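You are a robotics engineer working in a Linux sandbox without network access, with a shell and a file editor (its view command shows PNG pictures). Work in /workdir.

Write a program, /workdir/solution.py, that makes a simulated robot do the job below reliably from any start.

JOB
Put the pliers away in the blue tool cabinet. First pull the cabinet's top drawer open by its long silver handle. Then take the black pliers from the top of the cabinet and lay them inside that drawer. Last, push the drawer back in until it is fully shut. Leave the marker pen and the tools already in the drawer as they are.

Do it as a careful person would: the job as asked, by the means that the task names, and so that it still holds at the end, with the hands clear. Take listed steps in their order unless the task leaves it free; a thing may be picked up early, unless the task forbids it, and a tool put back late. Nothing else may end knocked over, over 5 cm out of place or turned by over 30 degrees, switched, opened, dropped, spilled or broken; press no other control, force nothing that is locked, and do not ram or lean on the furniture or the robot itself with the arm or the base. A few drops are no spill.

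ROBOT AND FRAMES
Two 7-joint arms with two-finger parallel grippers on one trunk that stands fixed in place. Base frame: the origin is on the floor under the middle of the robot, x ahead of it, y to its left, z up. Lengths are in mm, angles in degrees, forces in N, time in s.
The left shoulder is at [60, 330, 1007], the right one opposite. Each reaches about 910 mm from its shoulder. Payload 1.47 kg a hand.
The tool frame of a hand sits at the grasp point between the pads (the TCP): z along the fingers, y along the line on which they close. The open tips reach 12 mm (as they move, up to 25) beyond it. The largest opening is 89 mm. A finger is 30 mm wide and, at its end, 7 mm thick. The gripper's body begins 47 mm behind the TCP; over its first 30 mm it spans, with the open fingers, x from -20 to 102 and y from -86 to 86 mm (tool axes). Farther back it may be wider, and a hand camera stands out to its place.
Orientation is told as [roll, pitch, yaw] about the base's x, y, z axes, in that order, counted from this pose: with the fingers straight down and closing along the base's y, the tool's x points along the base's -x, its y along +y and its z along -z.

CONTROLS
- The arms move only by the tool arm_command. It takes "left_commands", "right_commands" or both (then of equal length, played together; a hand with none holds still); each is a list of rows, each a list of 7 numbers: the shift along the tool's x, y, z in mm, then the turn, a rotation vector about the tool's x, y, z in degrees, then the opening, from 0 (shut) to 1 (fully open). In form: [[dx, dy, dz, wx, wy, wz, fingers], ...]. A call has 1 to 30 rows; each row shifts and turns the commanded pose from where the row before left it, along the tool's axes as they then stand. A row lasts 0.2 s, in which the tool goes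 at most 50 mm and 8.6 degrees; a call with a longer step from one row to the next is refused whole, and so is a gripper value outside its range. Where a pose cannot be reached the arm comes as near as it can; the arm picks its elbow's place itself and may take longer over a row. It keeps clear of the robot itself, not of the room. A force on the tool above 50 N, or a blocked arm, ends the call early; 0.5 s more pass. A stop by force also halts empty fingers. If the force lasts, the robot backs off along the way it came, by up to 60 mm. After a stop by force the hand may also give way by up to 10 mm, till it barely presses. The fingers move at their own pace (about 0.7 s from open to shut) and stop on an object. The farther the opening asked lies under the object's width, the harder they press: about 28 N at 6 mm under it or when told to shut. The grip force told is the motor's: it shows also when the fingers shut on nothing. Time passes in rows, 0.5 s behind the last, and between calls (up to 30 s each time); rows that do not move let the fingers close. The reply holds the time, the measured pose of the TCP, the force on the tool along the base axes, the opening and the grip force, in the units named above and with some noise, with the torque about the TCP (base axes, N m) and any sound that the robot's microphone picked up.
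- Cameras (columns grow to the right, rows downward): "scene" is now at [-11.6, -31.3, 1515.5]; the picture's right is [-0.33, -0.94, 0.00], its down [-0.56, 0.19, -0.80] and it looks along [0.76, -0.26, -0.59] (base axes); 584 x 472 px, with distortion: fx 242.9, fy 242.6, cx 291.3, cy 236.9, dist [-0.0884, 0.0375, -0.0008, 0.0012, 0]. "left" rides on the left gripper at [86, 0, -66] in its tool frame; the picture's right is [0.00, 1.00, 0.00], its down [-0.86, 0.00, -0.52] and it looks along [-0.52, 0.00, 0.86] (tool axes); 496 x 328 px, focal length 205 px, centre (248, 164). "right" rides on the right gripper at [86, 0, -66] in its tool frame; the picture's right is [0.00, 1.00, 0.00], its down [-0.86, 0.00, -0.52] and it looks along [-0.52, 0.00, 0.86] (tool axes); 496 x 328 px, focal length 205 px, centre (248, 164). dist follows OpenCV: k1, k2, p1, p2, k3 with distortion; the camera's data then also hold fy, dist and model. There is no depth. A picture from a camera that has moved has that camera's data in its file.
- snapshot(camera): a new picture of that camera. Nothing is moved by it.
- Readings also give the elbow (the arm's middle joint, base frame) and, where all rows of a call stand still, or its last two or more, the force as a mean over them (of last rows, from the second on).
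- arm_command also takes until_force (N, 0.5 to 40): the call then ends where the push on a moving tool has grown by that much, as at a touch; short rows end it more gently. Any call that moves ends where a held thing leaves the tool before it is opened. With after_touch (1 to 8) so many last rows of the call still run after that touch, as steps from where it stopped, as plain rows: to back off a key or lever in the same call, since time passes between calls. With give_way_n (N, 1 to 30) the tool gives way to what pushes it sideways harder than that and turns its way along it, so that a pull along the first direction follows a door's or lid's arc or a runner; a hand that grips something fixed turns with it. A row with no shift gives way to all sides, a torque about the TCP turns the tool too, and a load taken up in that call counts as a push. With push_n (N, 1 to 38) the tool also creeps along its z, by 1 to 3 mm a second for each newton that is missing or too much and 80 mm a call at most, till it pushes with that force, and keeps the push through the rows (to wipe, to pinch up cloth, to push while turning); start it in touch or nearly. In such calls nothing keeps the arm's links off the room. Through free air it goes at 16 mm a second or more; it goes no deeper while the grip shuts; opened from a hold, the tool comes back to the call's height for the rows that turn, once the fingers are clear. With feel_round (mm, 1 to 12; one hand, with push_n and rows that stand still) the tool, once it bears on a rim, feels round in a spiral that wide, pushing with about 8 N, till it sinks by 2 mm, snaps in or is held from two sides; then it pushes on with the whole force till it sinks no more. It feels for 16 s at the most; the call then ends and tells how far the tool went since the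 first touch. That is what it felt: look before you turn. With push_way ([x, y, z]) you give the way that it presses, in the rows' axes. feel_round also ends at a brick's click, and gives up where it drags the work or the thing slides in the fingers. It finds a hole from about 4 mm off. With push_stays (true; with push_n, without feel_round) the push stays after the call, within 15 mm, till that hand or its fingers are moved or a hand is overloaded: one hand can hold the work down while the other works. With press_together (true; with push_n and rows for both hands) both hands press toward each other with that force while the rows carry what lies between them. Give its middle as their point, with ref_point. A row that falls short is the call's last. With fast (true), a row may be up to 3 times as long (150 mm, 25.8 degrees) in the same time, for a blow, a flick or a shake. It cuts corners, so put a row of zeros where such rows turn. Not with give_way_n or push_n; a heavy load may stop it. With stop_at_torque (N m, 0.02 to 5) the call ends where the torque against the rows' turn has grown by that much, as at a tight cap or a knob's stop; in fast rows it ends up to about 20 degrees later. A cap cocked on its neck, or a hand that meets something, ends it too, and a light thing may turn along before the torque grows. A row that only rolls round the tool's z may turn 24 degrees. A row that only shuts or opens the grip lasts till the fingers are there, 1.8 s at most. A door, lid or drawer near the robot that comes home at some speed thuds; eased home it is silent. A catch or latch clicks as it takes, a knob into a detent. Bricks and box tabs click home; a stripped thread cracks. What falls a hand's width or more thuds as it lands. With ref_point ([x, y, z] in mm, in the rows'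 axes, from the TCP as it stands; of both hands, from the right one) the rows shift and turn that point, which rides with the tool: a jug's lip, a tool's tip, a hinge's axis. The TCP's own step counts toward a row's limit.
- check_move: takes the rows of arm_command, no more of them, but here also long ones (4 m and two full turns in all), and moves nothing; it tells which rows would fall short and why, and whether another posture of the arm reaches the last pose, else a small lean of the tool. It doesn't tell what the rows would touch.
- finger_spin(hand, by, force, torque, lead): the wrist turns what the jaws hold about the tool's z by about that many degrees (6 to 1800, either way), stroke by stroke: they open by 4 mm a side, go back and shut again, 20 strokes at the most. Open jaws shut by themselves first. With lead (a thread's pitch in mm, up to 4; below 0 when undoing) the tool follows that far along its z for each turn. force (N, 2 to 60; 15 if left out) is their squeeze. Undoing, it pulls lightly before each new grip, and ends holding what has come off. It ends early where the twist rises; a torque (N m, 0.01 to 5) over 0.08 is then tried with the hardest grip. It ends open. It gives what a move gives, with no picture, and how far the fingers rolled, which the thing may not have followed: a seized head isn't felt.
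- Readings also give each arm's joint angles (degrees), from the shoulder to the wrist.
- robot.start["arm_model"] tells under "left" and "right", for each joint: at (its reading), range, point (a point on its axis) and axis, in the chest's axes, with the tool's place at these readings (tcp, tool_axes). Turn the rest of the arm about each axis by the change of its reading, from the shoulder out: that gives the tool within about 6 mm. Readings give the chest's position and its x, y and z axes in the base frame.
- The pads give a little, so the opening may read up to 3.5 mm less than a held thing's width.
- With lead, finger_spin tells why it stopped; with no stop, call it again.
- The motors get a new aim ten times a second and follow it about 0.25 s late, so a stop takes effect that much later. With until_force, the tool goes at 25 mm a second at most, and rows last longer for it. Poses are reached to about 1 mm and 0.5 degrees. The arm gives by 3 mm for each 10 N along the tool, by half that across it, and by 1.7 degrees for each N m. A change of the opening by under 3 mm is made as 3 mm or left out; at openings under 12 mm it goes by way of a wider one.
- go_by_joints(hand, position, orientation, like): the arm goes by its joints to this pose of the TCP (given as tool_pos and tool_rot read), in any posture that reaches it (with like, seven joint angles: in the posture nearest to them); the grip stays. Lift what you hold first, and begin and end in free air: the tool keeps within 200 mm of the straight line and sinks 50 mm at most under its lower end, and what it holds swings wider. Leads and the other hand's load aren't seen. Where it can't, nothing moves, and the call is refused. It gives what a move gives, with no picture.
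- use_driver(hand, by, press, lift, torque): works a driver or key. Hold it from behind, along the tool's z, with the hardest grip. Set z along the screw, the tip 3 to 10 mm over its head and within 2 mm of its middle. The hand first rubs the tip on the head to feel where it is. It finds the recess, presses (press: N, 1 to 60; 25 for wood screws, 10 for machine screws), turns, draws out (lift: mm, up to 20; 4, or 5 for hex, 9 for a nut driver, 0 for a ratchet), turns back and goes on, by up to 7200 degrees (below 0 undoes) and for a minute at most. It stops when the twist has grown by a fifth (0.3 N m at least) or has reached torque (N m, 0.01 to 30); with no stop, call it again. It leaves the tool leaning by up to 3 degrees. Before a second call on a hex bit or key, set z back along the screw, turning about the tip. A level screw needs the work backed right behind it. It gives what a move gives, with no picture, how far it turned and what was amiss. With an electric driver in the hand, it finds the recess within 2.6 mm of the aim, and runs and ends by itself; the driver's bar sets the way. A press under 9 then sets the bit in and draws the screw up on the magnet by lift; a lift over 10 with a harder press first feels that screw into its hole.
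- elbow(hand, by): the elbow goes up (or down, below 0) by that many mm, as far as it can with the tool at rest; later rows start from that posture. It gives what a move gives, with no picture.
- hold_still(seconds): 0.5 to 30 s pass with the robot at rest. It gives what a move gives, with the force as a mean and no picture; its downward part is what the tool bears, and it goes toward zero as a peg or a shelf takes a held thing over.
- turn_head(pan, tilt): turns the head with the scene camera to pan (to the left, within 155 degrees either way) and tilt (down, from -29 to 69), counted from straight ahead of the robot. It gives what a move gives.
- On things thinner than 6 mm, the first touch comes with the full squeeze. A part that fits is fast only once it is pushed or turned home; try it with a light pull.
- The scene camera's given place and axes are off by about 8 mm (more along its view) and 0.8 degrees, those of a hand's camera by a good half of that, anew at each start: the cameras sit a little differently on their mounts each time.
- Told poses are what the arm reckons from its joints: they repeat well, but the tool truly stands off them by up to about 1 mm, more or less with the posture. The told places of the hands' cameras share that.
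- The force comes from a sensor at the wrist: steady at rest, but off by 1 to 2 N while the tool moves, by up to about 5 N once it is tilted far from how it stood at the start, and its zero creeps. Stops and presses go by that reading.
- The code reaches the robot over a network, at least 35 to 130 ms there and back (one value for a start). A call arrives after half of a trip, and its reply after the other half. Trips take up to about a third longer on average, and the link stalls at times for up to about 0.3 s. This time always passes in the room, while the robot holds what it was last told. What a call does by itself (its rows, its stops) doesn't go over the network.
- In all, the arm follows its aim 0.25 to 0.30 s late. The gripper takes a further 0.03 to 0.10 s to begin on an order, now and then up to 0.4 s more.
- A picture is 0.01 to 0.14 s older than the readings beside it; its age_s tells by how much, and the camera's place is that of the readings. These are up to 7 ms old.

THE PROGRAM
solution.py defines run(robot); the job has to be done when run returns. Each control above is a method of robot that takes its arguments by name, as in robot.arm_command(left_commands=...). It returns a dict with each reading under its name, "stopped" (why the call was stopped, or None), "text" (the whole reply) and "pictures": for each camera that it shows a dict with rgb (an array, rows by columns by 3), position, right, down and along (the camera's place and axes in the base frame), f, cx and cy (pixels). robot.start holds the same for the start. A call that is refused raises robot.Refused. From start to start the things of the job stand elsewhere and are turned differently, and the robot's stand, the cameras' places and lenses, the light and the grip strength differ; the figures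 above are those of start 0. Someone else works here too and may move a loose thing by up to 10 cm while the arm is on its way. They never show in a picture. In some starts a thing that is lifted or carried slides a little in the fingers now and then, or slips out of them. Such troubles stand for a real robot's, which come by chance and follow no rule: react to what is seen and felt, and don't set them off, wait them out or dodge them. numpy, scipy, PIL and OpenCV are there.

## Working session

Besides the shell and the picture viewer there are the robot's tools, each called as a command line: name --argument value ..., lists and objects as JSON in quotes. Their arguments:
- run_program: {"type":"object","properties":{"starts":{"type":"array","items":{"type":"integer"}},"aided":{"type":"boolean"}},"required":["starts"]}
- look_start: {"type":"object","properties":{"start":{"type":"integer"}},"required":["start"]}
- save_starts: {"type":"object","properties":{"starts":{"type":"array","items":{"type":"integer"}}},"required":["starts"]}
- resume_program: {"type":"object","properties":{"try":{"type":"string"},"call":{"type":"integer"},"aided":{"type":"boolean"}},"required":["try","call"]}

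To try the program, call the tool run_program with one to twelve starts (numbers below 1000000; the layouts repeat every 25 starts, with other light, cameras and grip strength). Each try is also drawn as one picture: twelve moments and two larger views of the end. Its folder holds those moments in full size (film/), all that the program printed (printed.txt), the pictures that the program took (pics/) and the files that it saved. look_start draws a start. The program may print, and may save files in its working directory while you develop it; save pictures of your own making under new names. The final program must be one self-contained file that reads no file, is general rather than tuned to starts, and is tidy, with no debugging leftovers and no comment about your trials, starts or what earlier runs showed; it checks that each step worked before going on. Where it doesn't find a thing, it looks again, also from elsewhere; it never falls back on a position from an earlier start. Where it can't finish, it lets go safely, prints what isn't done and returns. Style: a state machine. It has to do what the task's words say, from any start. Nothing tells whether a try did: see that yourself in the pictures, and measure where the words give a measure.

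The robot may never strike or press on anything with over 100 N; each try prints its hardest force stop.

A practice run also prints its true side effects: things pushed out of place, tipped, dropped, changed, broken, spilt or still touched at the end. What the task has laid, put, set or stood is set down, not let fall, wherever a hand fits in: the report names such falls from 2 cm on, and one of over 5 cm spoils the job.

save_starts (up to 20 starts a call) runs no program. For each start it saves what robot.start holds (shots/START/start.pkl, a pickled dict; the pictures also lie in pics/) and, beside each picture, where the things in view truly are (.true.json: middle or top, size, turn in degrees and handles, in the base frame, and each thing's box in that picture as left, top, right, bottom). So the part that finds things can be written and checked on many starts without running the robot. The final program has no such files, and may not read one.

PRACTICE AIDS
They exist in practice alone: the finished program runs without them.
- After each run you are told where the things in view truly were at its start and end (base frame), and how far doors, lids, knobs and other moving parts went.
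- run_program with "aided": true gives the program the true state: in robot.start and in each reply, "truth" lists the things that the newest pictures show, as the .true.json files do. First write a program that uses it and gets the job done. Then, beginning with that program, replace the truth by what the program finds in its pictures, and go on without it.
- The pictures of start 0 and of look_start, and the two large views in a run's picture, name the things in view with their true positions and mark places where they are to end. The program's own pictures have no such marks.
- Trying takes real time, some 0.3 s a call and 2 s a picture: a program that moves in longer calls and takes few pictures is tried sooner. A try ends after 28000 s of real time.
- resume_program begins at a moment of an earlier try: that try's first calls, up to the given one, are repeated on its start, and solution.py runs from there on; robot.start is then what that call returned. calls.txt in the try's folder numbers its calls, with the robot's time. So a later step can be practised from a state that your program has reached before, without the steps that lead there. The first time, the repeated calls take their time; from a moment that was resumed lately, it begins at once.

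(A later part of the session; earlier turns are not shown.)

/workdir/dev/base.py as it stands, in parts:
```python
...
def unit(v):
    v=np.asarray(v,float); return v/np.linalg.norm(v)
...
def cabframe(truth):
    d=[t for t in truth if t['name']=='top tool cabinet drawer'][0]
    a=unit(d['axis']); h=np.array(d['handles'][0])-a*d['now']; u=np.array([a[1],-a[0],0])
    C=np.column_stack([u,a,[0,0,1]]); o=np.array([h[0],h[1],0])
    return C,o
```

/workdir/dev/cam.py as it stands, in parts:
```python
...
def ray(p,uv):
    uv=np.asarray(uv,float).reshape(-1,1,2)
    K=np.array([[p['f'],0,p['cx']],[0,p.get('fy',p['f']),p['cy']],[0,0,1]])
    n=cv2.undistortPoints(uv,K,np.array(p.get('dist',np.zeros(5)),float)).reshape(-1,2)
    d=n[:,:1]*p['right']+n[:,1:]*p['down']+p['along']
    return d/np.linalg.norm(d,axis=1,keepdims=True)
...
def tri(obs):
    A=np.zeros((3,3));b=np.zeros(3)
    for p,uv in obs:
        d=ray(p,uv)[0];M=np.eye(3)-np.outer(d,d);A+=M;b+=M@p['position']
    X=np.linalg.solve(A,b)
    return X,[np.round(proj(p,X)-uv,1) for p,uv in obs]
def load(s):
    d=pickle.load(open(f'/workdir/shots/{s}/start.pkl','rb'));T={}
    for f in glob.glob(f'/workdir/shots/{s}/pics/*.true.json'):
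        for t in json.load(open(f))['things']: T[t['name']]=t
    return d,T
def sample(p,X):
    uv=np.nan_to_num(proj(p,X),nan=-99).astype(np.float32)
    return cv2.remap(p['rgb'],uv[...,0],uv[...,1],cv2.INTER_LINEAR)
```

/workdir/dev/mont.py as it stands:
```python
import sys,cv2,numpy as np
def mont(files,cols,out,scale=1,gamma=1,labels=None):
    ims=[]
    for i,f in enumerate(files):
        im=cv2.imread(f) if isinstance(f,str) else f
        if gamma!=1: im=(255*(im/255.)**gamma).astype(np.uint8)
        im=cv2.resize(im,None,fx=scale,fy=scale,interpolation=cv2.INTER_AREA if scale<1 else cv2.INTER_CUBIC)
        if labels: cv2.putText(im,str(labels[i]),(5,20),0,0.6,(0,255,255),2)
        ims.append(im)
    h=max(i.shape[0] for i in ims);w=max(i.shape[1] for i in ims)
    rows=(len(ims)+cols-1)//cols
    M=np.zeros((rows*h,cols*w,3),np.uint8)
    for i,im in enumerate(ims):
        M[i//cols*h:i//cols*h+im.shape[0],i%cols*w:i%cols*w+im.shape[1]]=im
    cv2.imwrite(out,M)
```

View /workdir/dev/m1.png

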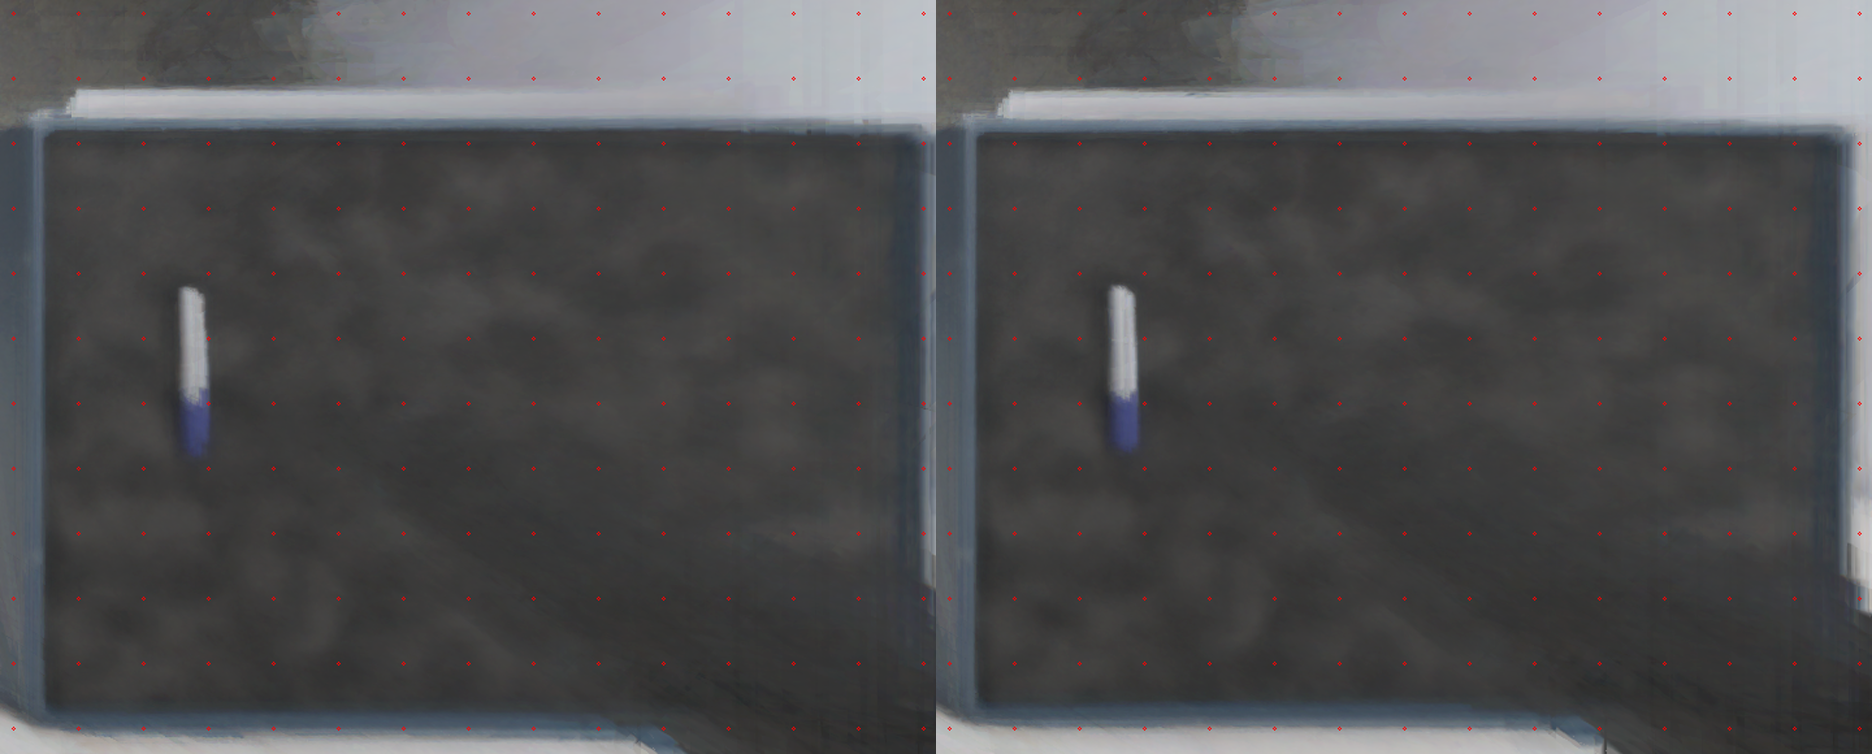

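```bash
cd /workdir/dev; python3 -c "
from cam import *
P=pickle.load(open('../runs/003_start0/pics.pkl','rb'))
o=np.array([750,-204,0])
def t(n,*obs):
    X,e=tri([(P[i],np.array(uv,float)) for i,uv in obs]);print(n,np.round(X-o,1),e)
t('handle top front',(0,(207,151)),(1,(177,289.5)),(3,(180,161)))
t('handle bottom front',(0,(208.5,141)),(1,(183,262)),(3,(185.5,147.5)))
t('handle top back',(0,(183.5,151)),(1,(145,290)),(3,(178.5,177)))
t('2 handle top front',(0,(214.5,113)),(2,(159,270)),(3,(197,118)))
s=1/1.3
t('table corner',(6,((1190-645)*s,(634-426)*s)),(7,((1657-1290)*s,(621-426)*s)),(8,(138*s,402*s)),(9,((1153-759)*s,311*s)))
def at(i,uv,k,v):
    d=ray(P[i],uv)[0];p=P[i]['position'];return np.round(p+d*(v+o[k]-p[k])/d[k]-o)
for uv in [(404,383),(561,339),(441,240),(337,255)]: print('top',at(8,np.array(uv)*s,2,968))
for uv in [(500,218),(515,142),(440,127),(436,186)]: print('wallcab',at(8,np.array(uv)*s,1,-335))
for uv in [(171,885),(156,812),(53,801),(82,867)]: print('wallcab',at(10,(np.array(uv)-[0,614])*s,1,-335))
print(at(8,np.array((571,141))*s,0,-165),at(8,np.array((549,211))*s,0,-165))
print('floor',at(8,np.array((300,352))*s,2,0),at(8,np.array((190,238))*s,2,860))
for s in (33,34,35,36,37,38,39):
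  d,T=load(s)
  for k,v in T.items():
    if s==33 or k[:8]=='top tool': print(s,k,v['centre'],v.get('handles'))
"
cat > ortho.py <<'E'
from cam import *
from base import cabframe
from mont import *
# edge positions of the rim per start as a function of assumed height
from scipy.ndimage import gaussian_filter1d as g
import collections
R=collections.defaultdict(list)
for s in range(40):
    d,T=load(s);C,o=cabframe(T.values())
    for c in('right','left','scene'):
        p=d['pictures'][c]; cp=(p['position']-o)@C
        for name,ax,c0,sg,span in (('near',0,-335,-1,(-400,-80)),('far',0,335,1,(-400,-80)),('front',1,-42,1,(-300,-100)),('back',1,-480,-1,(-300,-100))):
            t=np.arange(-20,20.1,0.5); S,Tt=np.meshgrid(np.arange(*span,2.),t)
            X=np.zeros(S.shape+(3,));X[...,ax]=c0+sg*Tt;X[...,1-ax]=S;X[...,2]=968
            im=sample(p,X@C.T+o).astype(float)
            if (im.sum(-1)==0).mean()>0.3: continue
            pr=np.median(im[...,2]-im[...,0],1); 
            if pr.max()-pr[:10].mean()<12: continue
            k=np.argmax(pr>(pr.max()+pr[:10].mean())/2); e=c0+sg*t[k]
            R[name].append((e,(e-cp[ax])/(cp[2]-968),c))
for n,v in R.items():
    for c in('right','left','scene'):
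        w=np.array([x[:2] for x in v if x[2]==c])
        if len(w): print(n,c,len(w),np.median(w,0).round(2),w.std(0).round(2))
E
python3 ortho.py
```

```text
handle top front [-2.955e+02  2.000e-01  9.270e+02] [array([-0.1, -0.1]), array([ 1.9, -1.6]), array([-0.4,  1.4])]
handle bottom front [-2.947e+02  4.000e-01  9.036e+02] [array([ 0.7, -0.4]), array([ 1.8, -1.9]), array([-0.3,  2.5])]
handle top back [-294.7  -31.1  927.1] [array([1.9, 0.4]), array([-1.4, -1.8]), array([-0.4,  1.3])]
2 handle top front [-295.9    1.4  834.1] [array([0.2, 0.6]), array([ 3.7, -3.2]), array([-1. ,  1.9])]
table corner [-105.8  588.   867. ] [array([1.9, 0. ]), array([ 0.9, -0.6]), array([ 3.7, -2.5]), array([-1.7,  0.6])]
top [-345.  -31.  968.]
top [-349. -478.  968.]
top [ 304. -470.  968.]
top [311. -31. 968.]
wallcab [-176. -335. 1250.]
wallcab [-171. -335. 1415.]
wallcab [ 158. -335. 1408.]
wallcab [ 148. -335. 1240.]
wallcab [-149. -335. 1250.]
wallcab [-179. -335. 1414.]
wallcab [ 163. -335. 1420.]
wallcab [ 184. -335. 1255.]
[-165. -499. 1411.] [-165. -497. 1247.]
floor [873. 176.   0.] [982. 614. 860.]
33 top tool cabinet drawer [550.0, -517.0, 872.0] [[550.0, -354.0, 912.0]]
33 pliers [643.0, -674.0, 968.0] [[673.0, -702.0, 967.0]]
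33 marker [330.0, -563.0, 968.0] None
33 marker cap [331.0, -615.0, 968.0] None
33 top right fittings cabinet drawer [444.0, -764.0, 1363.0] [[444.0, -681.0, 1379.0]]
33 top middle fittings cabinet drawer [550.0, -764.0, 1363.0] [[550.0, -681.0, 1379.0]]
33 bottom left fittings cabinet drawer [656.0, -764.0, 1282.0] [[656.0, -681.0, 1298.0]]
33 second tool cabinet drawer [550.0, -517.0, 779.0] [[550.0, -354.0, 819.0]]
33 top left fittings cabinet drawer [656.0, -764.0, 1363.0] [[656.0, -681.0, 1379.0]]
34 top tool cabinet drawer [700.0, -267.0, 872.0] [[700.0, -104.0, 912.0]]
35 top tool cabinet drawer [700.0, -367.0, 872.0] [[700.0, -204.0, 912.0]]
36 top tool cabinet drawer [700.0, -167.0, 872.0] [[700.0, -4.0, 912.0]]
37 top tool cabinet drawer [700.0, -317.0, 872.0] [[700.0, -154.0, 912.0]]
38 top tool cabinet drawer [700.0, -367.0, 872.0] [[700.0, -204.0, 912.0]]
39 top tool cabinet drawer [700.0, -267.0, 872.0] [[700.0, -104.0, 912.0]]
near right 34 [-331.5     0.47] [4.71 0.27]
near left 4 [-3.27e+02 -1.00e-02] [4.53 0.17]
near scene 32 [-329.5     0.72] [6.43 0.08]
front right 35 [-44.     0.11] [3.77 0.51]
front left 38 [-42.  -1.] [5.66 0.24]
front scene 40 [-41.75  -0.37] [6.75 0.18]
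back right 30 [-477.     -1.17] [5.4  0.44]
back scene 24 [-476.75   -1.15] [6.84 0.12]
far right 4 [328.5   2.3] [6.07 0.06]
far scene 2 [342.5    1.96] [0.5  0.03]
```

```bash
cd /workdir/dev; cat > kin.py <<'E'
class Arm:
    """Kinematics of one arm, with its links wrapped in balls."""

    def __init__(self, start, hand):
        model = start["arm_model"][hand]
        chest, turn = np.array(start["chest position"]), np.array(start["chest axes"])
        self.at = np.array(model["at"])
        self.low, self.high = np.array(model["range"]).T
        self.point = np.array(model["point"]) @ turn + chest
        self.axis = np.array([unit(a) for a in np.array(model["axis"]) @ turn])
        self.tcp = np.array(model["tcp"]) @ turn + chest
        self.tool = Rot.from_matrix((np.array(model["tool_axes"]) @ turn).T).as_matrix()
        self.cross = np.array([np.cross(np.eye(3), a) for a in self.axis])
        shoulder, upper, elbow, wrist, flange = self.point[[0, 2, 3, 5, 6]]
        bend = wrist + ((elbow - wrist) @ self.axis[4]) * self.axis[4]
        balls = [(1, shoulder + s * self.axis[1], 68) for s in (-45, 45)]
        balls += [(1, shoulder + t * (upper - shoulder), 68) for t in (0.3, 0.55, 0.8)]
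        balls += [(2, elbow + s * self.axis[3], 62) for s in (-40, 40)]
        balls += [(3, bend + 0.12 * (wrist - bend) + s * self.axis[3], 58) for s in (-35, 35)]
        balls += [(4, bend + t * (wrist - bend), 56) for t in (0.3, 0.45, 0.6, 0.72)]
        balls += [(4, bend + t * (wrist - bend) + s * self.axis[5], 50) for t in (0.85, 1) for s in (-32, 32)]
        balls += [(5, flange - 92 * self.tool[:, 2] + s * self.axis[5], 50) for s in (-30, 30)]
        balls += [(6, flange + d * self.tool[:, 2], 46) for d in (-45, 0, 40)]
        self.link = np.array([b[0] for b in balls])
        self.centre = np.array([b[1] for b in balls])
        self.radius = np.array([b[2] for b in balls], float)

    def frames(self, q):
        """Rotation and shift of every link, for rows of joint angles."""
        angle = np.radians(np.atleast_2d(q) - self.at)[..., None, None]
        own = np.eye(3) + np.sin(angle) * self.cross + (1 - np.cos(angle)) * (self.cross @ self.cross)
        offset = self.point - np.einsum("njab,jb->nja", own, self.point)
        rot, shift = [own[:, 0]], [offset[:, 0]]
        for j in range(1, 7):
            shift.append(shift[-1] + np.einsum("nab,nb->na", rot[-1], offset[:, j]))
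            rot.append(rot[-1] @ own[:, j])
        return np.stack(rot, 1), np.stack(shift, 1)

    def pose(self, q):
        rot, shift = self.frames(q)
        return rot[:, 6] @ self.tcp + shift[:, 6], rot[:, 6] @ self.tool

    def balls(self, q):
        rot, shift = self.frames(q)
        return np.einsum("nkab,kb->nka", rot[:, self.link], self.centre) + shift[:, self.link]
E
cat > ov.py <<'E'
exec(open('base.py').read());exec(open('kin.py').read())
from cam import *
from mont import *
ims=[]
for s in (1,6,8,13,15,18):
    d,T=load(s);p=d['pictures']['scene'];im=p['rgb'][...,::-1].copy()
    M=np.zeros(im.shape[:2],np.uint8)
    yy,xx=np.mgrid[:472,:584];D=ray(p,np.stack([xx,yy],-1)).reshape(472,584,3)
    for h in('left','right'):
        A=Arm(d,h);c=A.balls(A.at)[0]
        for x,r in zip(c,A.radius):
            v=x-p['position'];t=D@v;M|=((v@v-t*t<r*r)&(t>0)).astype(np.uint8)
    cv2.drawContours(im,cv2.findContours(M,cv2.RETR_LIST,cv2.CHAIN_APPROX_NONE)[0],-1,(0,0,255),1)
    ims.append(im)
mont(ims,3,'m1.png',1.1)
E
python3 ov.py
```

```text
(no output)
```

View /workdir/dev/m1.png

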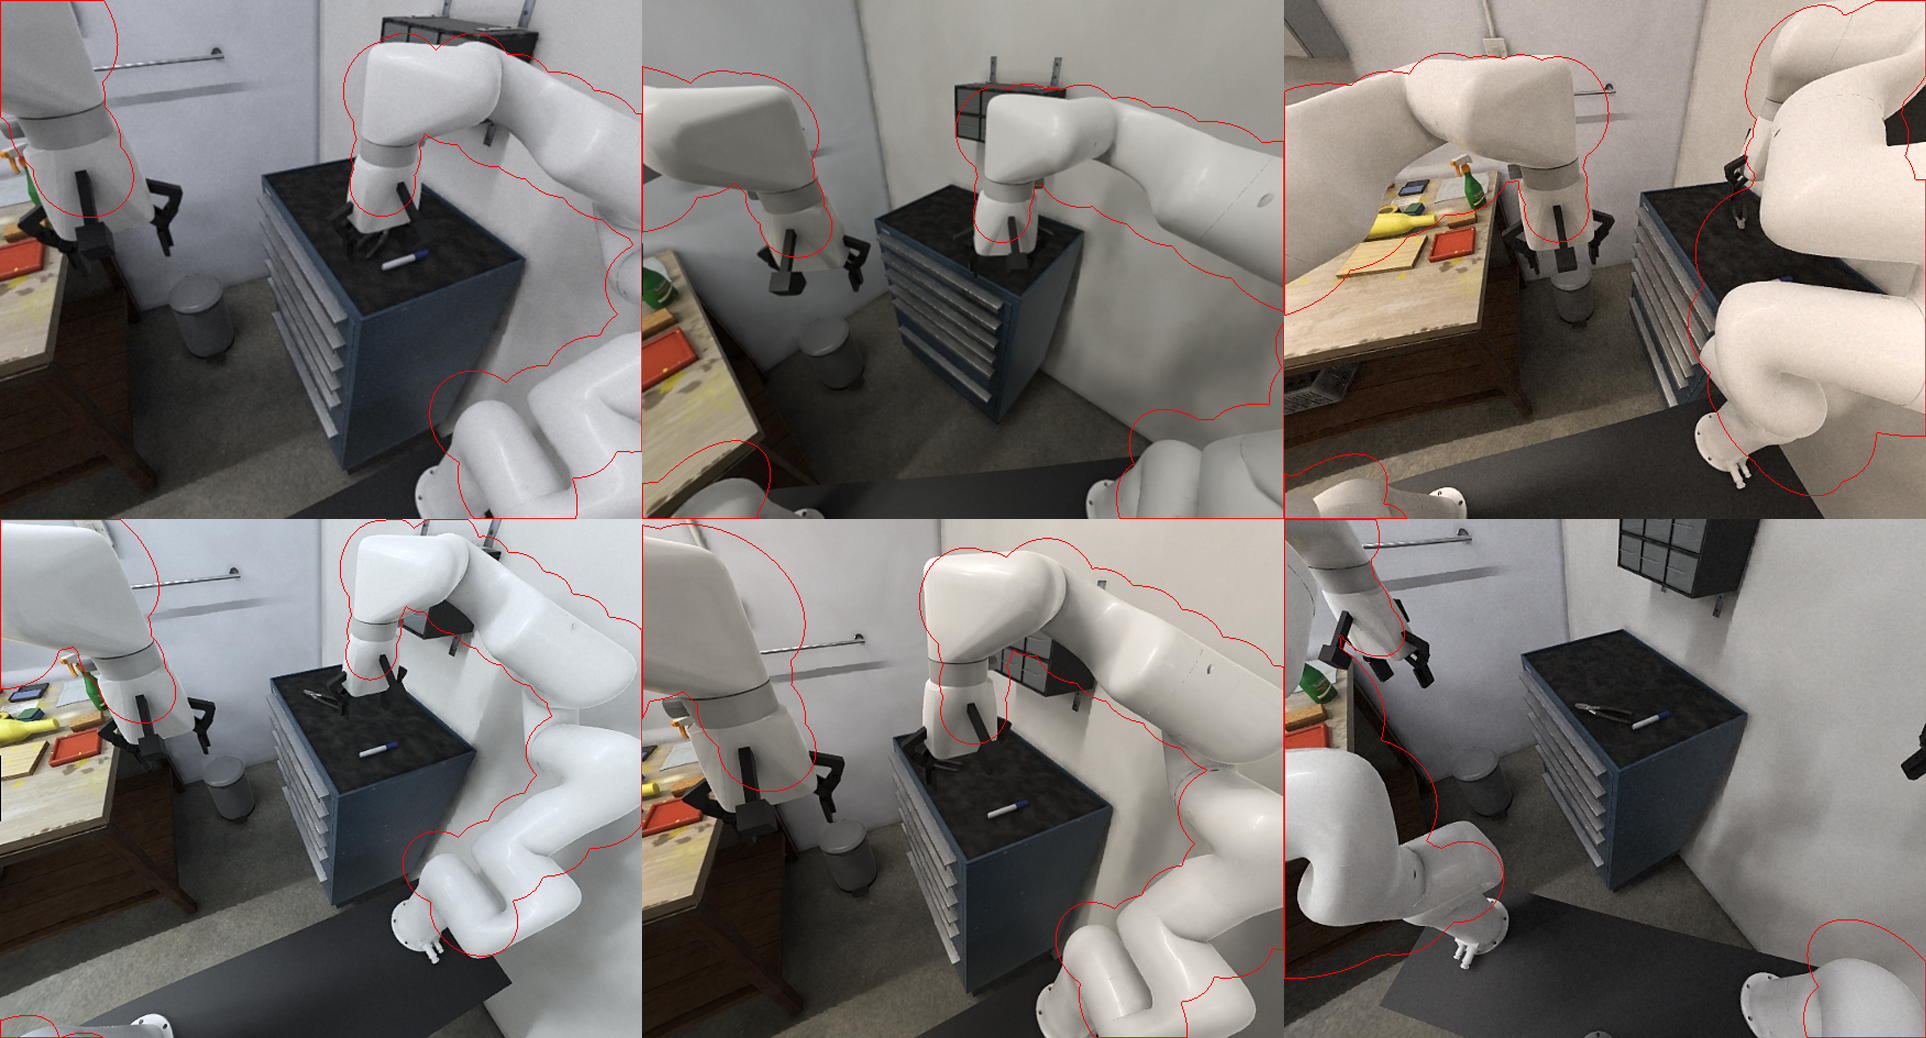

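```bash
cd /workdir/dev; cat > p1_head.py <<'E'
"""Put the pliers away in the top drawer of the blue tool cabinet.

Lengths are in mm, angles in degrees, forces in N. The cabinet frame has its
origin on the floor under the middle of the shut top handle's front face: u runs
along the handle, a out of the cabinet, z up.
"""

import cv2
import numpy as np
from scipy import ndimage, optimize
from scipy.spatial.transform import Rotation as Rot

HANDS = ("left", "right")
UP = np.array([0.0, 0.0, 1.0])
FINGERS_DOWN = np.diag([-1.0, 1.0, -1.0])
FULL_OPENING = 89.0

# The cabinet and the fixed furniture round it, as low and high corners in the cabinet frame.
MAT_Z, RIM_Z, HANDLE_Z = 959.0, 968.0, 913.0
CABINET = ((-341, -484, 0), (341, -33, RIM_Z))
FURNITURE = (
    CABINET,
    ((-296, -33, 0), (296, 0, 927)),  # handles
    ((-4000, -900, 0), (4000, -497, 3000)),  # wall behind
    ((880, -900, 0), (1400, 4000, 3000)),  # wall beside
    ((-172, -497, 1240), (172, -326, 1420)),  # fittings cabinet
    ((-150, -497, 1160), (150, -485, 1520)),  # its rails
    ((-112, 582, 0), (900, 4000, 872)),  # workbench
    ((120, 582, 0), (900, 4000, 1130)),  # things on the workbench
)


class Trouble(Exception):
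    """A step did not work."""


def unit(v):
    v = np.asarray(v, float)
    return v / np.linalg.norm(v, axis=-1, keepdims=True)


def turn(axis, degrees):
    return Rot.from_rotvec(unit(axis) * degrees, degrees=True).as_matrix()


def tool_axes(z, x):
    """The tool's rotation with its fingers along z and its camera side toward x."""
    z = unit(z)
    x = unit(np.asarray(x, float) - np.dot(x, z) * z)
    return np.column_stack([x, np.cross(z, x), z])


class Frame:
    """A level frame, given by its place and its turn in the base frame."""

    def __init__(self, x, y, yaw):
        self.place = np.array([x, y, yaw], float)
        self.origin = np.array([x, y, 0.0])
        self.axes = turn(UP, yaw)
        self.u, self.a = self.axes[:, 0], self.axes[:, 1]

    def to_base(self, points):
        return np.asarray(points, float) @ self.axes.T + self.origin

    def to_local(self, points):
        return (np.asarray(points, float) - self.origin) @ self.axes


E
cat > p2_kin.py <<'E'
# ------------------------------------------------------------------ kinematics and planning


class Arm:
    """Kinematics of one arm, with its links wrapped in balls. Joint angles come in rows."""

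    # Centre in the tool frame and radius: gripper body, finger links and camera, then the fingers.
    HAND = ((0, 0, -195, 46), (0, 0, -150, 46), (0, 0, -108, 48), (0, 30, -78, 30), (0, -30, -78, 30),
            (0, 62, -64, 26), (0, -62, -64, 26), (84, 0, -70, 26), (58, 0, -98, 24))
    FINGERS = ((0, 45, -12, 28), (0, -45, -12, 28), (0, 0, 2, 26))

    def __init__(self, start, hand):
        model = start["arm_model"][hand]
        chest, axes = np.array(start["chest position"]), np.array(start["chest axes"])
        self.at = np.array(model["at"])
        self.low, self.high = np.array(model["range"]).T
        self.point = np.array(model["point"]) @ axes + chest
        self.axis = unit(np.array(model["axis"]) @ axes)
        self.cross = np.array([np.cross(np.eye(3), a) for a in self.axis])
        self.tcp = np.array(model["tcp"]) @ axes + chest
        self.tool = Rot.from_matrix((np.array(model["tool_axes"]) @ axes).T).as_matrix()
        self.carry(())

    def carry(self, load):
        """Wraps the arm anew, together with the balls of what it holds (tool frame)."""
        shoulder, upper, elbow, wrist = self.point[[0, 2, 3, 5]]
        bend = wrist + ((elbow - wrist) @ self.axis[4]) * self.axis[4]
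        balls = [(0, shoulder - d * UP, 68) for d in (90, 170)]
        balls += [(1, shoulder + s * self.axis[1], 68) for s in (-45, 45)]
        balls += [(1, shoulder + t * (upper - shoulder), 68) for t in (0.3, 0.55, 0.8)]
        balls += [(2, elbow + s * self.axis[3], 62) for s in (-40, 40)]
        balls += [(3, bend + 0.12 * (wrist - bend) + s * self.axis[3], 58) for s in (-35, 35)]
        balls += [(4, bend + t * (wrist - bend), 56) for t in (0.3, 0.45, 0.6, 0.72)]
        balls += [(4, bend + t * (wrist - bend) + s * self.axis[5], 50) for t in (0.85, 1) for s in (-32, 32)]
        balls += [(5, self.tcp - 242 * self.tool[:, 2] + s * self.axis[5], 50) for s in (-20, 20)]
        tips = self.FINGERS + tuple(load)
        balls += [(6, self.tcp + self.tool @ b[:3], b[3]) for b in self.HAND + tips]
        self.link, self.centre, self.radius = (np.array(column) for column in zip(*balls))
        self.is_tip = np.arange(len(balls)) >= len(balls) - len(tips)

    def frames(self, q):
        """Rotation and shift of every link, counted from the model's posture."""
        angle = np.radians(np.atleast_2d(q) - self.at)[..., None, None]
        own = np.eye(3) + np.sin(angle) * self.cross + (1 - np.cos(angle)) * (self.cross @ self.cross)
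        offset = self.point - np.einsum("njab,jb->nja", own, self.point)
        rot, shift = [own[:, 0]], [offset[:, 0]]
        for j in range(1, 7):
            shift.append(shift[-1] + np.einsum("nab,nb->na", rot[-1], offset[:, j]))
            rot.append(rot[-1] @ own[:, j])
        return np.stack(rot, 1), np.stack(shift, 1)

    def pose(self, q):
        rot, shift = self.frames(q)
        return rot[:, 6] @ self.tcp + shift[:, 6], rot[:, 6] @ self.tool

    def balls(self, q):
        rot, shift = self.frames(q)
        return np.einsum("nkab,kb->nka", rot[:, self.link], self.centre) + shift[:, self.link]

    def slack(self, q):
        """How far the joint nearest to a limit is from it."""
        return np.minimum(q - self.low, self.high - q).min(-1)

    def solve(self, pos, rot, seeds, rounds, relax=0.0):
        """Damped least squares from each seed; gives the postures and which of them reach."""
        q, lever = np.array(seeds, float), 200.0
        middle, half = (self.high + self.low) / 2, (self.high - self.low) / 2
        for count in range(rounds + 1):
            links, shift = self.frames(q)
            tcp = links[:, 6] @ self.tcp + shift[:, 6]
            twist = Rot.from_matrix(rot @ (links[:, 6] @ self.tool).transpose(0, 2, 1)).as_rotvec()
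            miss = np.hstack([pos - tcp, lever * twist])
            size = np.linalg.norm(miss, axis=1)
            if count == rounds:
                return q, size < 1.0
            axis = np.einsum("njab,jb->nja", links, self.axis)
            point = np.einsum("njab,jb->nja", links, self.point) + shift
            jac = np.concatenate([np.cross(axis, tcp[:, None] - point), lever * axis], 2)
            drift = -((q - middle) / half) ** 5 * (relax if count < rounds - 8 else 0.0)
            miss = miss * np.minimum(1, 120 / (size + 1e-9))[:, None] - np.einsum("nja,nj->na", jac, drift)
            gain = np.linalg.solve(jac.transpose(0, 2, 1) @ jac + 150 * np.eye(6), miss[..., None])
            step = np.degrees((jac @ gain)[..., 0] + drift)
            step *= np.minimum(1, 20 / (np.abs(step).max(1, keepdims=True) + 1e-9))
            q = np.clip(q + step, self.low + 3, self.high - 3)


def box_distance(points, boxes):
    """Distance of each point from the nearest box, below zero inside."""
    nearest = np.inf
    for low, high in boxes:
        out = np.maximum(np.subtract(low, points), np.subtract(points, high))
        nearest = np.minimum(nearest, np.linalg.norm(np.maximum(out, 0), axis=-1) + np.minimum(out.max(-1), 0))
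    return nearest


class Planner:
    """Chooses postures and ways for one arm that keep clear of the room and the robot."""

    TRUNK = (((-170, -460, 0), (170, 460, 745)), ((-170, -60, 0), (-20, 60, 1450)), ((-150, -110, 1420), (50, 110, 1620)))
    JOINT_COST = np.array([1.0, 1.0, 0.8, 0.7, 0.5, 0.5, 0.25])

    def __init__(self, arm, now, other, other_now, cabinet, boxes):
        self.arm, self.now, self.cabinet, self.boxes = arm, now, cabinet, boxes
        self.other, self.other_radius = other.balls(other_now)[0], other.radius
        self.random = np.random.default_rng(0)

    def room(self, q, tips=True):
        """The least gap between the arm and anything else; the finger tips may be left out."""
        arm = self.arm
        balls = arm.balls(q)
        gap = box_distance(self.cabinet.to_local(balls), self.boxes) - arm.radius
        if not tips:
            gap = gap[:, ~arm.is_tip]
        outer, inner, hand = arm.link >= 2, arm.link <= 1, arm.link >= 5
        fore, end = (arm.link == 3) | (arm.link == 4), (arm.link == 6) & (arm.radius < 40)
        return np.min([
            gap.min(1),
            (box_distance(balls[:, outer], self.TRUNK) - arm.radius[outer]).min(1),
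            self.apart(balls[:, outer], arm.radius[outer], self.other[None], self.other_radius) - 15,
            self.apart(balls[:, hand], arm.radius[hand], balls[:, inner], arm.radius[inner]),
            self.apart(balls[:, end], arm.radius[end], balls[:, fore], arm.radius[fore]) + 15,
        ], axis=0)

    @staticmethod
    def apart(one, one_radius, two, two_radius):
        square = (one ** 2).sum(-1)[:, :, None] + (two ** 2).sum(-1)[:, None] - 2 * one @ two.transpose(0, 2, 1)
        return (np.sqrt(np.maximum(square, 0)) - one_radius[:, None] - two_radius).min((1, 2))

    def rank(self, strokes, seeds=10, least_room=8.0):
        """Sorts strokes by how well the arm can do them, as (cost, stroke, first posture).

        A stroke is a dict with the tool's rotation, the corners of a straight way and a cost.
        """
        arm = self.arm
        index = np.repeat(np.arange(len(strokes)), seeds)
        rot = np.array([s["rot"] for s in strokes])[index]
        way = np.array([s["way"] for s in strokes])[index]
        q = self.random.uniform(0.7 * arm.low, 0.7 * arm.high, (len(index), 7))
        q[:, 3] = self.random.uniform(30, 130, len(index))
        q[::seeds] = self.now
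        q[1::seeds, :6] = self.now[:6]
        q[2::seeds, :4] = self.now[:4]
        q, good = arm.solve(way[:, 0], rot, q, 50, relax=0.25)
        first, room, slack, bent = q, self.room(q), arm.slack(q), q[:, 3]
        for leg in range(1, way.shape[1]):
            steps = int(np.linalg.norm(way[:, leg] - way[:, leg - 1], axis=1).max() // 35) + 1
            for t in np.linspace(0, 1, steps + 1)[1:]:
                good &= room > least_room
                if not good.any():
                    return []
                index, rot, way, q, first, room, slack, bent = (
                    v[good] for v in (index, rot, way, q, first, room, slack, bent))
                before = q
                q, good = arm.solve((1 - t) * way[:, leg - 1] + t * way[:, leg], rot, q, 6)
                good &= np.abs(q - before).max(1) < 25
                room = np.minimum(room, self.room(q, tips=False))
                slack, bent = np.minimum(slack, arm.slack(q)), np.minimum(bent, q[:, 3])
        cost = np.array([s["cost"] for s in strokes])[index]
        cost = cost + np.abs(first - self.now) @ self.JOINT_COST / 100
        cost += np.maximum(0, 35 - room) / 8 + np.maximum(0, 25 - slack) / 4 + np.maximum(0, 35 - bent) / 8
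        return [(cost[i], strokes[index[i]], first[i]) for i in np.argsort(cost) if good[i] and room[i] > least_room]

    def free(self, one, two, margin):
        steps = int(np.abs(two - one).max() // 2) + 2
        return self.room(np.linspace(one, two, steps)).min() >= margin

    def route(self, goal):
        """Postures that lead to the goal, by two random trees that grow toward each other."""
        margin = min(35.0, self.room(np.array([self.now, goal])).min() - 4)
        if self.free(self.now, goal, margin):
            return [goal]
        low = np.maximum(np.minimum(self.now, goal) - 60, self.arm.low + 8)
        high = np.minimum(np.maximum(self.now, goal) + 60, self.arm.high - 8)
        trees = [[[self.now]], [[goal]]]
        for count in range(3000):
            grown, other = trees[count % 2], trees[1 - count % 2]
            aim = self.random.uniform(low, high)
            branch = min(grown, key=lambda b: np.abs(b[-1] - aim) @ self.JOINT_COST)
            tip = branch[-1] + (aim - branch[-1]) * min(1, 40 / np.abs(aim - branch[-1]).max())
            if not self.free(branch[-1], tip, margin):
                continue
            grown.append(branch + [tip])
            meet = min(other, key=lambda b: np.abs(b[-1] - tip) @ self.JOINT_COST)
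            if self.free(tip, meet[-1], margin):
                way = grown[-1] + meet[::-1]
                return self.shorten(way[::-1] if count % 2 else way, margin)
        return None

    def shorten(self, way, margin):
        fine = [q for one, two in zip(way, way[1:]) for q in np.linspace(one, two, 4, endpoint=False)] + [way[-1]]
        short, at = [], 0
        while at < len(fine) - 1:
            at = next((k for k in range(len(fine) - 1, at + 1, -1) if self.free(fine[at], fine[k], margin)), at + 1)
            short.append(fine[at])
        return short


E
cat > p3_body.py <<'E'
# ------------------------------------------------------------------ the robot


class Body:
    """The robot's controls in terms of base-frame poses, with its newest readings."""

    def __init__(self, robot):
        self.robot, self.reading = robot, robot.start
        self.arms = {hand: Arm(robot.start, hand) for hand in HANDS}
        self.opening = {hand: self.width(hand) for hand in HANDS}

    def position(self, hand):
        return np.array(self.reading[hand + "_tool_pos"])

    def rotation(self, hand):
        return Rot.from_euler("xyz", self.reading[hand + "_tool_rot"], degrees=True).as_matrix() @ FINGERS_DOWN

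    def joints(self, hand):
        return np.array(self.reading[hand + "_joint angles"])

    def width(self, hand):
        return self.reading[hand + "_grip_width"]

    def force(self, hand):
        return np.array(self.reading[hand + "_force"])

    def steady_force(self, hand):
        self.reading = self.robot.hold_still(seconds=0.6)
        return self.force(hand)

    def play(self, hand, rows, **options):
        """Runs rows of shift and turn; gives why they were stopped, or None."""
        fingers = float(np.clip(self.opening[hand] / FULL_OPENING, 0, 1))
        rows = [[*map(float, row), fingers] for row in rows]
        for first in range(0, len(rows), 30):
            self.reading = self.robot.arm_command(**{hand + "_commands": rows[first:first + 30]}, **options)
            if self.reading["stopped"]:
                return self.reading["stopped"]
        return None

    def line(self, hand, goal, rot=None, speed=120.0, **options):
        """Moves the tool straight to a pose; gives why it was stopped, or None."""
        now, shift = self.rotation(hand), goal - self.position(hand)
        twist = np.zeros(3) if rot is None else Rot.from_matrix(now.T @ rot).as_rotvec(degrees=True)
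        count = int(max(np.linalg.norm(shift) / (0.2 * speed), np.linalg.norm(twist) / 6)) + 1
        rows = []
        for _ in range(count):
            rows.append([*(now.T @ shift / count), *(twist / count)])
            now = now @ Rot.from_rotvec(twist / count, degrees=True).as_matrix()
        return self.play(hand, rows, **options)

    def grip(self, hand, opening):
        self.opening[hand] = opening
        self.play(hand, np.zeros((3, 6)))

    def follow(self, hand, route):
        """Goes through postures by the joints, in hops short enough to keep to the planned way."""
        for goal in route:
            start = self.joints(hand)
            hops = int((np.abs(goal - start) * Planner.JOINT_COST).max() // 30) + 1
            for q in np.linspace(start, goal, hops + 1)[1:]:
                pos, rot = self.arms[hand].pose(q)
                angles = Rot.from_matrix(rot[0] @ FINGERS_DOWN).as_euler("xyz", degrees=True)
                self.reading = self.robot.go_by_joints(
                    hand=hand, position=pos[0].tolist(), orientation=angles.tolist(), like=q.tolist())
                if self.reading["stopped"]:
                    raise Trouble("the arm was stopped on its way")
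                if np.abs(self.joints(hand) - q).max() > 20:
                    return False
        return True


E
cat > dbg.py <<'E'

import pickle as _pk, time as _time
class Spy:
    def __init__(s,r):
        s._r=r; s.start=r.start; s.Refused=r.Refused; s.log=[('start',{},r.start)]
    def __getattr__(s,n):
        f=getattr(s._r,n)
        def g(**k):
            try: o=f(**k)
            except s._r.Refused as e:
                print('   REFUSED',n,{a:b for a,b in k.items() if 'commands' not in a},e); raise
            s.log.append((n,k,o))
            h=k.get('hand') or ('left' if 'left_commands' in k else 'right' if 'right_commands' in k else s.__dict__.get('h'))
            s.h=h
            if n in('arm_command','go_by_joints','hold_still') and h:
                extra=[l for l in o['text'].split('\n') if not l.startswith(('left','right','time','chest','head','truth'))]
                print('  ',len(s.log)-1,n[:3],h[0],'t',o['time'],o[h+'_tool_pos'],o[h+'_tool_rot'],'F',o[h+'_force'],'T',o[h+'_torque'],'w',o[h+'_grip_width'],o[h+'_grip_force'],'q',[round(v) for v in o[h+'_joint angles']],
                  ('dq %.0f'%np.abs(np.array(k['like'])-o[h+'_joint angles']).max() if 'like' in k else ''),o['stopped'] or '',extra or '')
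            elif n=='snapshot': print('  ',len(s.log)-1,'snap',k['camera'])
            elif n=='check_move': print('   check',o['text'])
            return o
        return g
    def save(s): _pk.dump([(n,k,dict(o)) for n,k,o in s.log],open('log.pkl','wb'))
def true_frame(tr):
    d=[t for t in tr if t['name']=='top tool cabinet drawer'][0]
    a=unit(d['axis']); h=np.array(d['handles'][0])-a*d['now']
    return Frame(h[0],h[1],np.degrees(np.arctan2(-a[0],a[1])))
E
cat > e2.py <<'E'
def run(robot):
    robot=Spy(robot)
    try: go(robot)
    finally: robot.save()
def go(robot):
    b=Body(robot); cab=true_frame(robot.start['truth']); boxes=list(FURNITURE)
    def pl(h):
        o=HANDS[1-HANDS.index(h)]
        return Planner(b.arms[h],b.joints(h),b.arms[o],b.joints(o),cab,boxes)
    def goto(h,S):
        t=_time.time();P=pl(h);R=P.rank(S);print(len(R),[(round(c,1),s.get('n')) for c,s,q in R[:5]],_time.time()-t)
        c,s,q=R[0];r=P.route(q);print(np.round(r),_time.time()-t);b.follow(h,r);b.line(h,s['way'][0],s['rot']);return s
    S=[dict(rot=tool_axes(-cab.a,sg*cab.u),way=cab.to_base([(u,70,913),(u,0,913),(u,300,913),(u,345,913)]),cost=abs(u)/200,n=(u,sg)) for u in(-220,-150,-75,0,75) for sg in(1,-1)]
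    h='left';s=goto(h,S);u=s['n'][0]
    robot.snapshot(camera=h)
    b.grip(h,0);robot.snapshot(camera=h)
    robot.check_move(left_commands=[[0,0,30,0,0,0,1]])
    b.line(h,cab.to_base((u,10,913)),s['rot'],speed=15,until_force=4); print('touch',cab.to_local(b.position(h)));b.steady_force(h)
    b.line(h,cab.to_base((u,40,913)),s['rot']); b.grip(h,55)
    b.line(h,cab.to_base((u,-1,913)),s['rot'],speed=25,until_force=6);robot.snapshot(camera=h)
    b.grip(h,0);robot.snapshot(camera=h);robot.snapshot(camera='scene')
    for a in(5,15,50,150,300):
        b.line(h,cab.to_base((u,a,913)),s['rot'],speed=60)
    robot.snapshot(camera=h)
    b.grip(h,55);b.line(h,cab.to_base((u,345,913)),s['rot']);o=robot.snapshot(camera='scene');print(o['truth'])
    boxes.append(((-322,-33,830),(322,300,929)))
    for uu,aa,z in((-60,130,1150),(-150,130,1020),(150,130,1020)):
        S=[dict(rot=tool_axes(turn(np.cross(UP,x),t)@-UP,x),way=cab.to_base([(uu,aa,z)]),cost=abs(t+30)/20,n=(k,t)) for k,x in enumerate((cab.a,-cab.a)) for t in(0,-15,-30)]
        goto(h,S);b.grip(h,89);o=robot.snapshot(camera=h)
    print(o['truth'])
    p=[t for t in robot.start['truth'] if t['name']=='pliers'][0];d=turn(UP,p['yaw'])[:,0]
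    for z in(150,70):
        S=[dict(rot=tool_axes(turn(np.cross(UP,x),t)@-UP,x),way=[np.array(p['centre'])+z*(turn(np.cross(UP,x),t)@UP)],cost=abs(t)/20,n=(k,t)) for k,x in enumerate((d,-d)) for t in(-30,-15,0,15,30)]
        goto('right',S);robot.snapshot(camera='right')
E
cat p1_head.py p2_kin.py p3_body.py dbg.py e2.py > ../solution.py
```

```text
(no output)
```

run_program --starts '[2,3]' --aided true

```text
start 2: the program crashed; ended at 31 s after 26 calls; force stops 0; side effects: none; picture: runs/004_start2/film.png
truly, at the start (base frame, mm): top tool cabinet drawer middle [700.0, -417.0, 872.0], slid to 0.0 (shut 0.0, open 375.0); pliers middle [641.0, -444.0, 968.0], turned 142.0 degrees; marker cap middle [481.0, -515.0, 968.0], turned 0.0 degrees; marker middle [481.0, -463.0, 968.0], turned 0.0 degrees; bottom right fittings cabinet drawer middle [594.0, -664.0, 1282.0], slid to 0.0 (shut 0.0, open 125.0); top right fittings cabinet drawer middle [594.0, -664.0, 1363.0], slid to 0.0 (shut 0.0, open 125.0)
truly, at the end (base frame, mm): top tool cabinet drawer middle [700.0, -117.0, 872.0], slid to 300.7 (shut 0.0, open 375.0); pliers middle [641.0, -444.0, 968.0], turned 142.0 degrees; top tool cabinet drawer inside top [700.0, -206.0, 852.0], turned 180.0 degrees; spanner middle [703.0, -116.0, 856.0], turned 149.0 degrees; marker cap middle [481.0, -515.0, 968.0], turned 0.0 degrees; marker middle [481.0, -463.0, 968.0], turned 0.0 degrees; bottom right fittings cabinet drawer middle [594.0, -664.0, 1282.0], slid to 0.0 (shut 0.0, open 125.0); top right fittings cabinet drawer middle [594.0, -664.0, 1363.0], slid to 0.0 (shut 0.0, open 125.0)
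truly, parts that move: top tool cabinet drawer slides from 0 (shut) to 375 (open) mm: 0 at the start, 0 to 300.7 on the way, 300.7 at the end; bottom right fittings cabinet drawer slides from 0 (shut) to 125 (open) mm: 0 at the start, 0 to 0 on the way, 0 at the end; top right fittings cabinet drawer slides from 0 (shut) to 125 (open) mm: 0 at the start, 0 to 0 on the way, 0 at the end; second tool cabinet drawer slides from 0 (shut) to 375 (open) mm: 0 at the start, 0 to 0 on the way, 0 at the end; third tool cabinet drawer slides from 0 (shut) to 375 (open) mm: 0 at the start, 0 to 0 on the way, 0 at the end; fourth tool cabinet drawer slides from 0 (shut) to 375 (open) mm: 0 at the start, 0 to 0 on the way, 0 at the end
9, 72, -64]   
   22 arm l t 28.3 [480.6, 46.9, 916.5] [89.4, 0.1, 179.6] F [3.5, -7.1, 11.9] T [-0.61, 0.02, 0.06] w 24.1 28.3 q [1, 23, 5, 130, 93, 86, -63]   
   23 snap left
   24 arm l t 30.4 [480.6, 46.7, 916.5] [89.5, 0.3, 179.6] F [0.2, -0.3, -0.2] T [-0.04, 0.02, -0.03] w 54.5 0.0 q [1, 23, 5, 130, 93, 86, -63]   
   25 arm l t 31.4 [477.9, 95.7, 906.3] [88.4, -0.8, -179.6] F [0.3, -0.6, -0.1] T [-0.03, 0.02, -0.04] w 54.5 0.0 q [-3, 23, 2, 131, 88, 88, -63]   
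   26 snap scene
[{'name': 'top tool cabinet drawer', 'centre': [700.0, -117.0, 872.0], 'handles': [[700.0, 47.0, 912.0]], 'moves': 'slides', 'axis': [0.0, 1.0, 0.0], 'now': 300.7, 'shut_open': [0.0, 375.0]}, {'name': 'pliers', 'centre': [641.0, -444.0, 968.0], 'size': [173.0, 40.0, 16.0], 'yaw': 142.0, 'tilt': 1, 'foot_top_z': [958.0, 977.0], 'handles': [[668.0, -474.0, 967.0]]}, {'name': 'top tool cabinet drawer inside', 'top': [700.0, -206.0, 852.0], 'size': [600.0, 402.0], 'yaw': 180.0}, {'name': 'spanner', 'centre': [703.0, -116.0, 856.0], 'size': [174.0, 30.0, 9.0], 'yaw': 149.0, 'tilt': 1, 'foot_top_z': [850.0, 861.0], 'handles': [[702.0, -115.0, 856.0]]}, {'name': 'marker cap', 'centre': [481.0, -515.0, 968.0], 'size': [17.0, 17.0, 39.0], 'yaw': 0.0, 'tilt': 90, 'foot_top_z': [958.0, 978.0]}, {'name': 'marker', 'centre': [481.0, -463.0, 968.0], 'size': [16.0, 16.0, 106.0], 'yaw': 0.0, 'tilt': 90, 'foot_top_z': [959.0, 978.0]}, {'name': 'bottom right fittings cabinet drawer', 'centre': [594.0, -664.0, 1282.0], 'handles': [[594.0, -581.0, 1298.0]], 'moves': 'slides', 'axis': [0.0, 1.0, 0.0], 'now': 0.0, 'shut_open': [0.0, 125.0]}, {'name': 'top right fittings cabinet drawer', 'centre': [594.0, -664.0, 1363.0], 'handles': [[594.0, -581.0, 1379.0]], 'moves': 'slides', 'axis': [0.0, 1.0, 0.0], 'now': 0.0, 'shut_open': [0.0, 125.0]}]
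0 [] 0.06299662590026855
Traceback (most recent call last):
  File "solution.py", line 367, in run
    try: go(robot)
         ~~^^^^^^^
  File "solution.py", line 393, in go
    goto(h,S);b.grip(h,89);o=robot.snapshot(camera=h)
    ~~~~^^^^^
  File "solution.py", line 376, in goto
    c,s,q=R[0];r=P.route(q);print(np.round(r),_time.time()-t);b.follow(h,r);b.line(h,s['way'][0],s['rot']);return s
          ~^^^
IndexError: list index out of range

start 3: the program crashed; ended at 45 s after 37 calls; force stops 0; side effects: none; picture: runs/004_start3/film.png
truly, at the start (base frame, mm): top tool cabinet drawer middle [700.0, -317.0, 872.0], slid to 0.0 (shut 0.0, open 375.0); pliers middle [600.0, -291.0, 968.0], turned -41.0 degrees; marker middle [481.0, -363.0, 968.0], turned 0.0 degrees; marker cap middle [481.0, -415.0, 968.0], turned 0.0 degrees; bottom right fittings cabinet drawer middle [594.0, -564.0, 1282.0], slid to 0.0 (shut 0.0, open 125.0)
truly, at the end (base frame, mm): top tool cabinet drawer middle [700.0, -14.0, 872.0], slid to 302.9 (shut 0.0, open 375.0); pliers middle [600.0, -291.0, 968.0], turned -41.0 degrees; top tool cabinet drawer inside top [700.0, -104.0, 852.0], turned 180.0 degrees; spanner middle [703.0, -13.0, 856.0], turned 149.0 degrees; adjustable spanner middle [732.0, -212.0, 860.0], turned 171.0 degrees; marker middle [481.0, -363.0, 968.0], turned 0.0 degrees; marker cap middle [481.0, -415.0, 968.0], turned 0.0 degrees; second tool cabinet drawer middle [700.0, -317.0, 779.0], slid to 0.0 (shut 0.0, open 375.0); bottom right fittings cabinet drawer middle [594.0, -564.0, 1282.0], slid to 0.0 (shut 0.0, open 125.0)
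truly, parts that move: top tool cabinet drawer slides from 0 (shut) to 375 (open) mm: 0 at the start, 0 to 302.9 on the way, 302.9 at the end; bottom right fittings cabinet drawer slides from 0 (shut) to 125 (open) mm: 0 at the start, 0 to 0 on the way, 0 at the end; second tool cabinet drawer slides from 0 (shut) to 375 (open) mm: 0 at the start, 0 to 0 on the way, 0 at the end; third tool cabinet drawer slides from 0 (shut) to 375 (open) mm: 0 at the start, 0 to 0 on the way, 0 at the end; fourth tool cabinet drawer slides from 0 (shut) to 375 (open) mm: 0 at the start, 0 to 0 on the way, 0 at the end
)), (np.float64(1.8), (1, -30)), (np.float64(1.9), (1, -30)), (np.float64(2.0), (1, -30))] 0.050051212310791016
[[ -0.  38. -18.  88.  81. 115. -61.]
 [ 25.  44. -12.  32.  37.  94. -66.]] 0.07515931129455566
   27 go_ l t 33.2 [600.5, 198.6, 1014.7] [86.9, 20.7, 167.8] F [0.6, -1.0, -0.4] T [-0.05, 0.01, -0.1] w 55.1 0.1 q [0, 38, -18, 88, 81, 115, -61] dq 0  
   28 go_ l t 34.6 [622.3, 85.2, 1044.6] [46.8, 31.5, 128.5] F [-0.1, -1.3, -0.5] T [0.07, 0.02, -0.05] w 55.1 0.2 q [15, 41, -18, 60, 61, 105, -64] dq 3  
   29 go_ l t 36.7 [640.1, -23.3, 1149.8] [0.2, 29.8, 90.2] F [-0.1, -0.6, 0.1] T [0.1, -0.02, 0.0] w 55.1 0.1 q [24, 45, -9, 29, 35, 95, -65] dq 3  
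   30 arm l t 38.3 [640.2, -24.3, 1149.8] [-0.2, 30.4, 90.0] F [0.1, -0.7, -0.3] T [0.08, 0.01, -0.01] w 55.1 0.1 q [25, 42, -10, 34, 35, 92, -66]   
   31 arm l t 39.9 [640.2, -24.4, 1149.7] [-0.2, 30.4, 90.0] F [0.0, -0.7, -0.3] T [0.09, -0.01, 0.0] w 88.8 0.1 q [25, 42, -10, 34, 35, 92, -66]   
   32 snap left
27 [(np.float64(1.0), (1, -30)), (np.float64(1.0), (1, -30)), (np.float64(1.4), (1, -30)), (np.float64(1.7), (1, -15)), (np.float64(1.7), (1, -15))] 0.04598808288574219
[[ 36.  14. -10.  97.  34.  59. -79.]] 0.04920792579650879
   33 go_ l t 41.5 [615.7, -37.0, 1098.2] [0.2, 31.6, 90.6] F [-0.4, -0.4, -0.1] T [0.05, -0.05, 0.03] w 88.8 0.0 q [31, 28, -10, 66, 35, 76, -73] dq 0  
   34 go_ l t 42.9 [549.6, -24.0, 1020.0] [-0.1, 30.1, 89.9] F [-0.4, -0.6, 0.0] T [0.08, -0.05, 0.03] w 88.8 0.2 q [35, 14, -9, 98, 34, 59, -79] dq 1  
   35 arm l t 43.7 [550.4, -23.8, 1020.2] [-0.1, 30.0, 90.0] F [-0.1, -0.4, 0.1] T [0.07, -0.01, 0.0] w 88.8 0.1 q [35, 14, -9, 97, 34, 59, -79]   
   36 arm l t 44.9 [550.4, -23.8, 1020.2] [-0.1, 30.0, 90.0] F [-0.1, -0.3, 0.3] T [0.07, -0.02, 0.01] w 88.8 0.0 q [35, 14, -9, 97, 34, 59, -79]   
   37 snap left
0 [] 0.02789139747619629
Traceback (most recent call last):
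  File "solution.py", line 367, in run
    try: go(robot)
         ~~^^^^^^^
  File "solution.py", line 393, in go
    goto(h,S);b.grip(h,89);o=robot.snapshot(camera=h)
    ~~~~^^^^^
  File "solution.py", line 376, in goto
    c,s,q=R[0];r=P.route(q);print(np.round(r),_time.time()-t);b.follow(h,r);b.line(h,s['way'][0],s['rot']);return s
          ~^^^
IndexError: list index out of range
```

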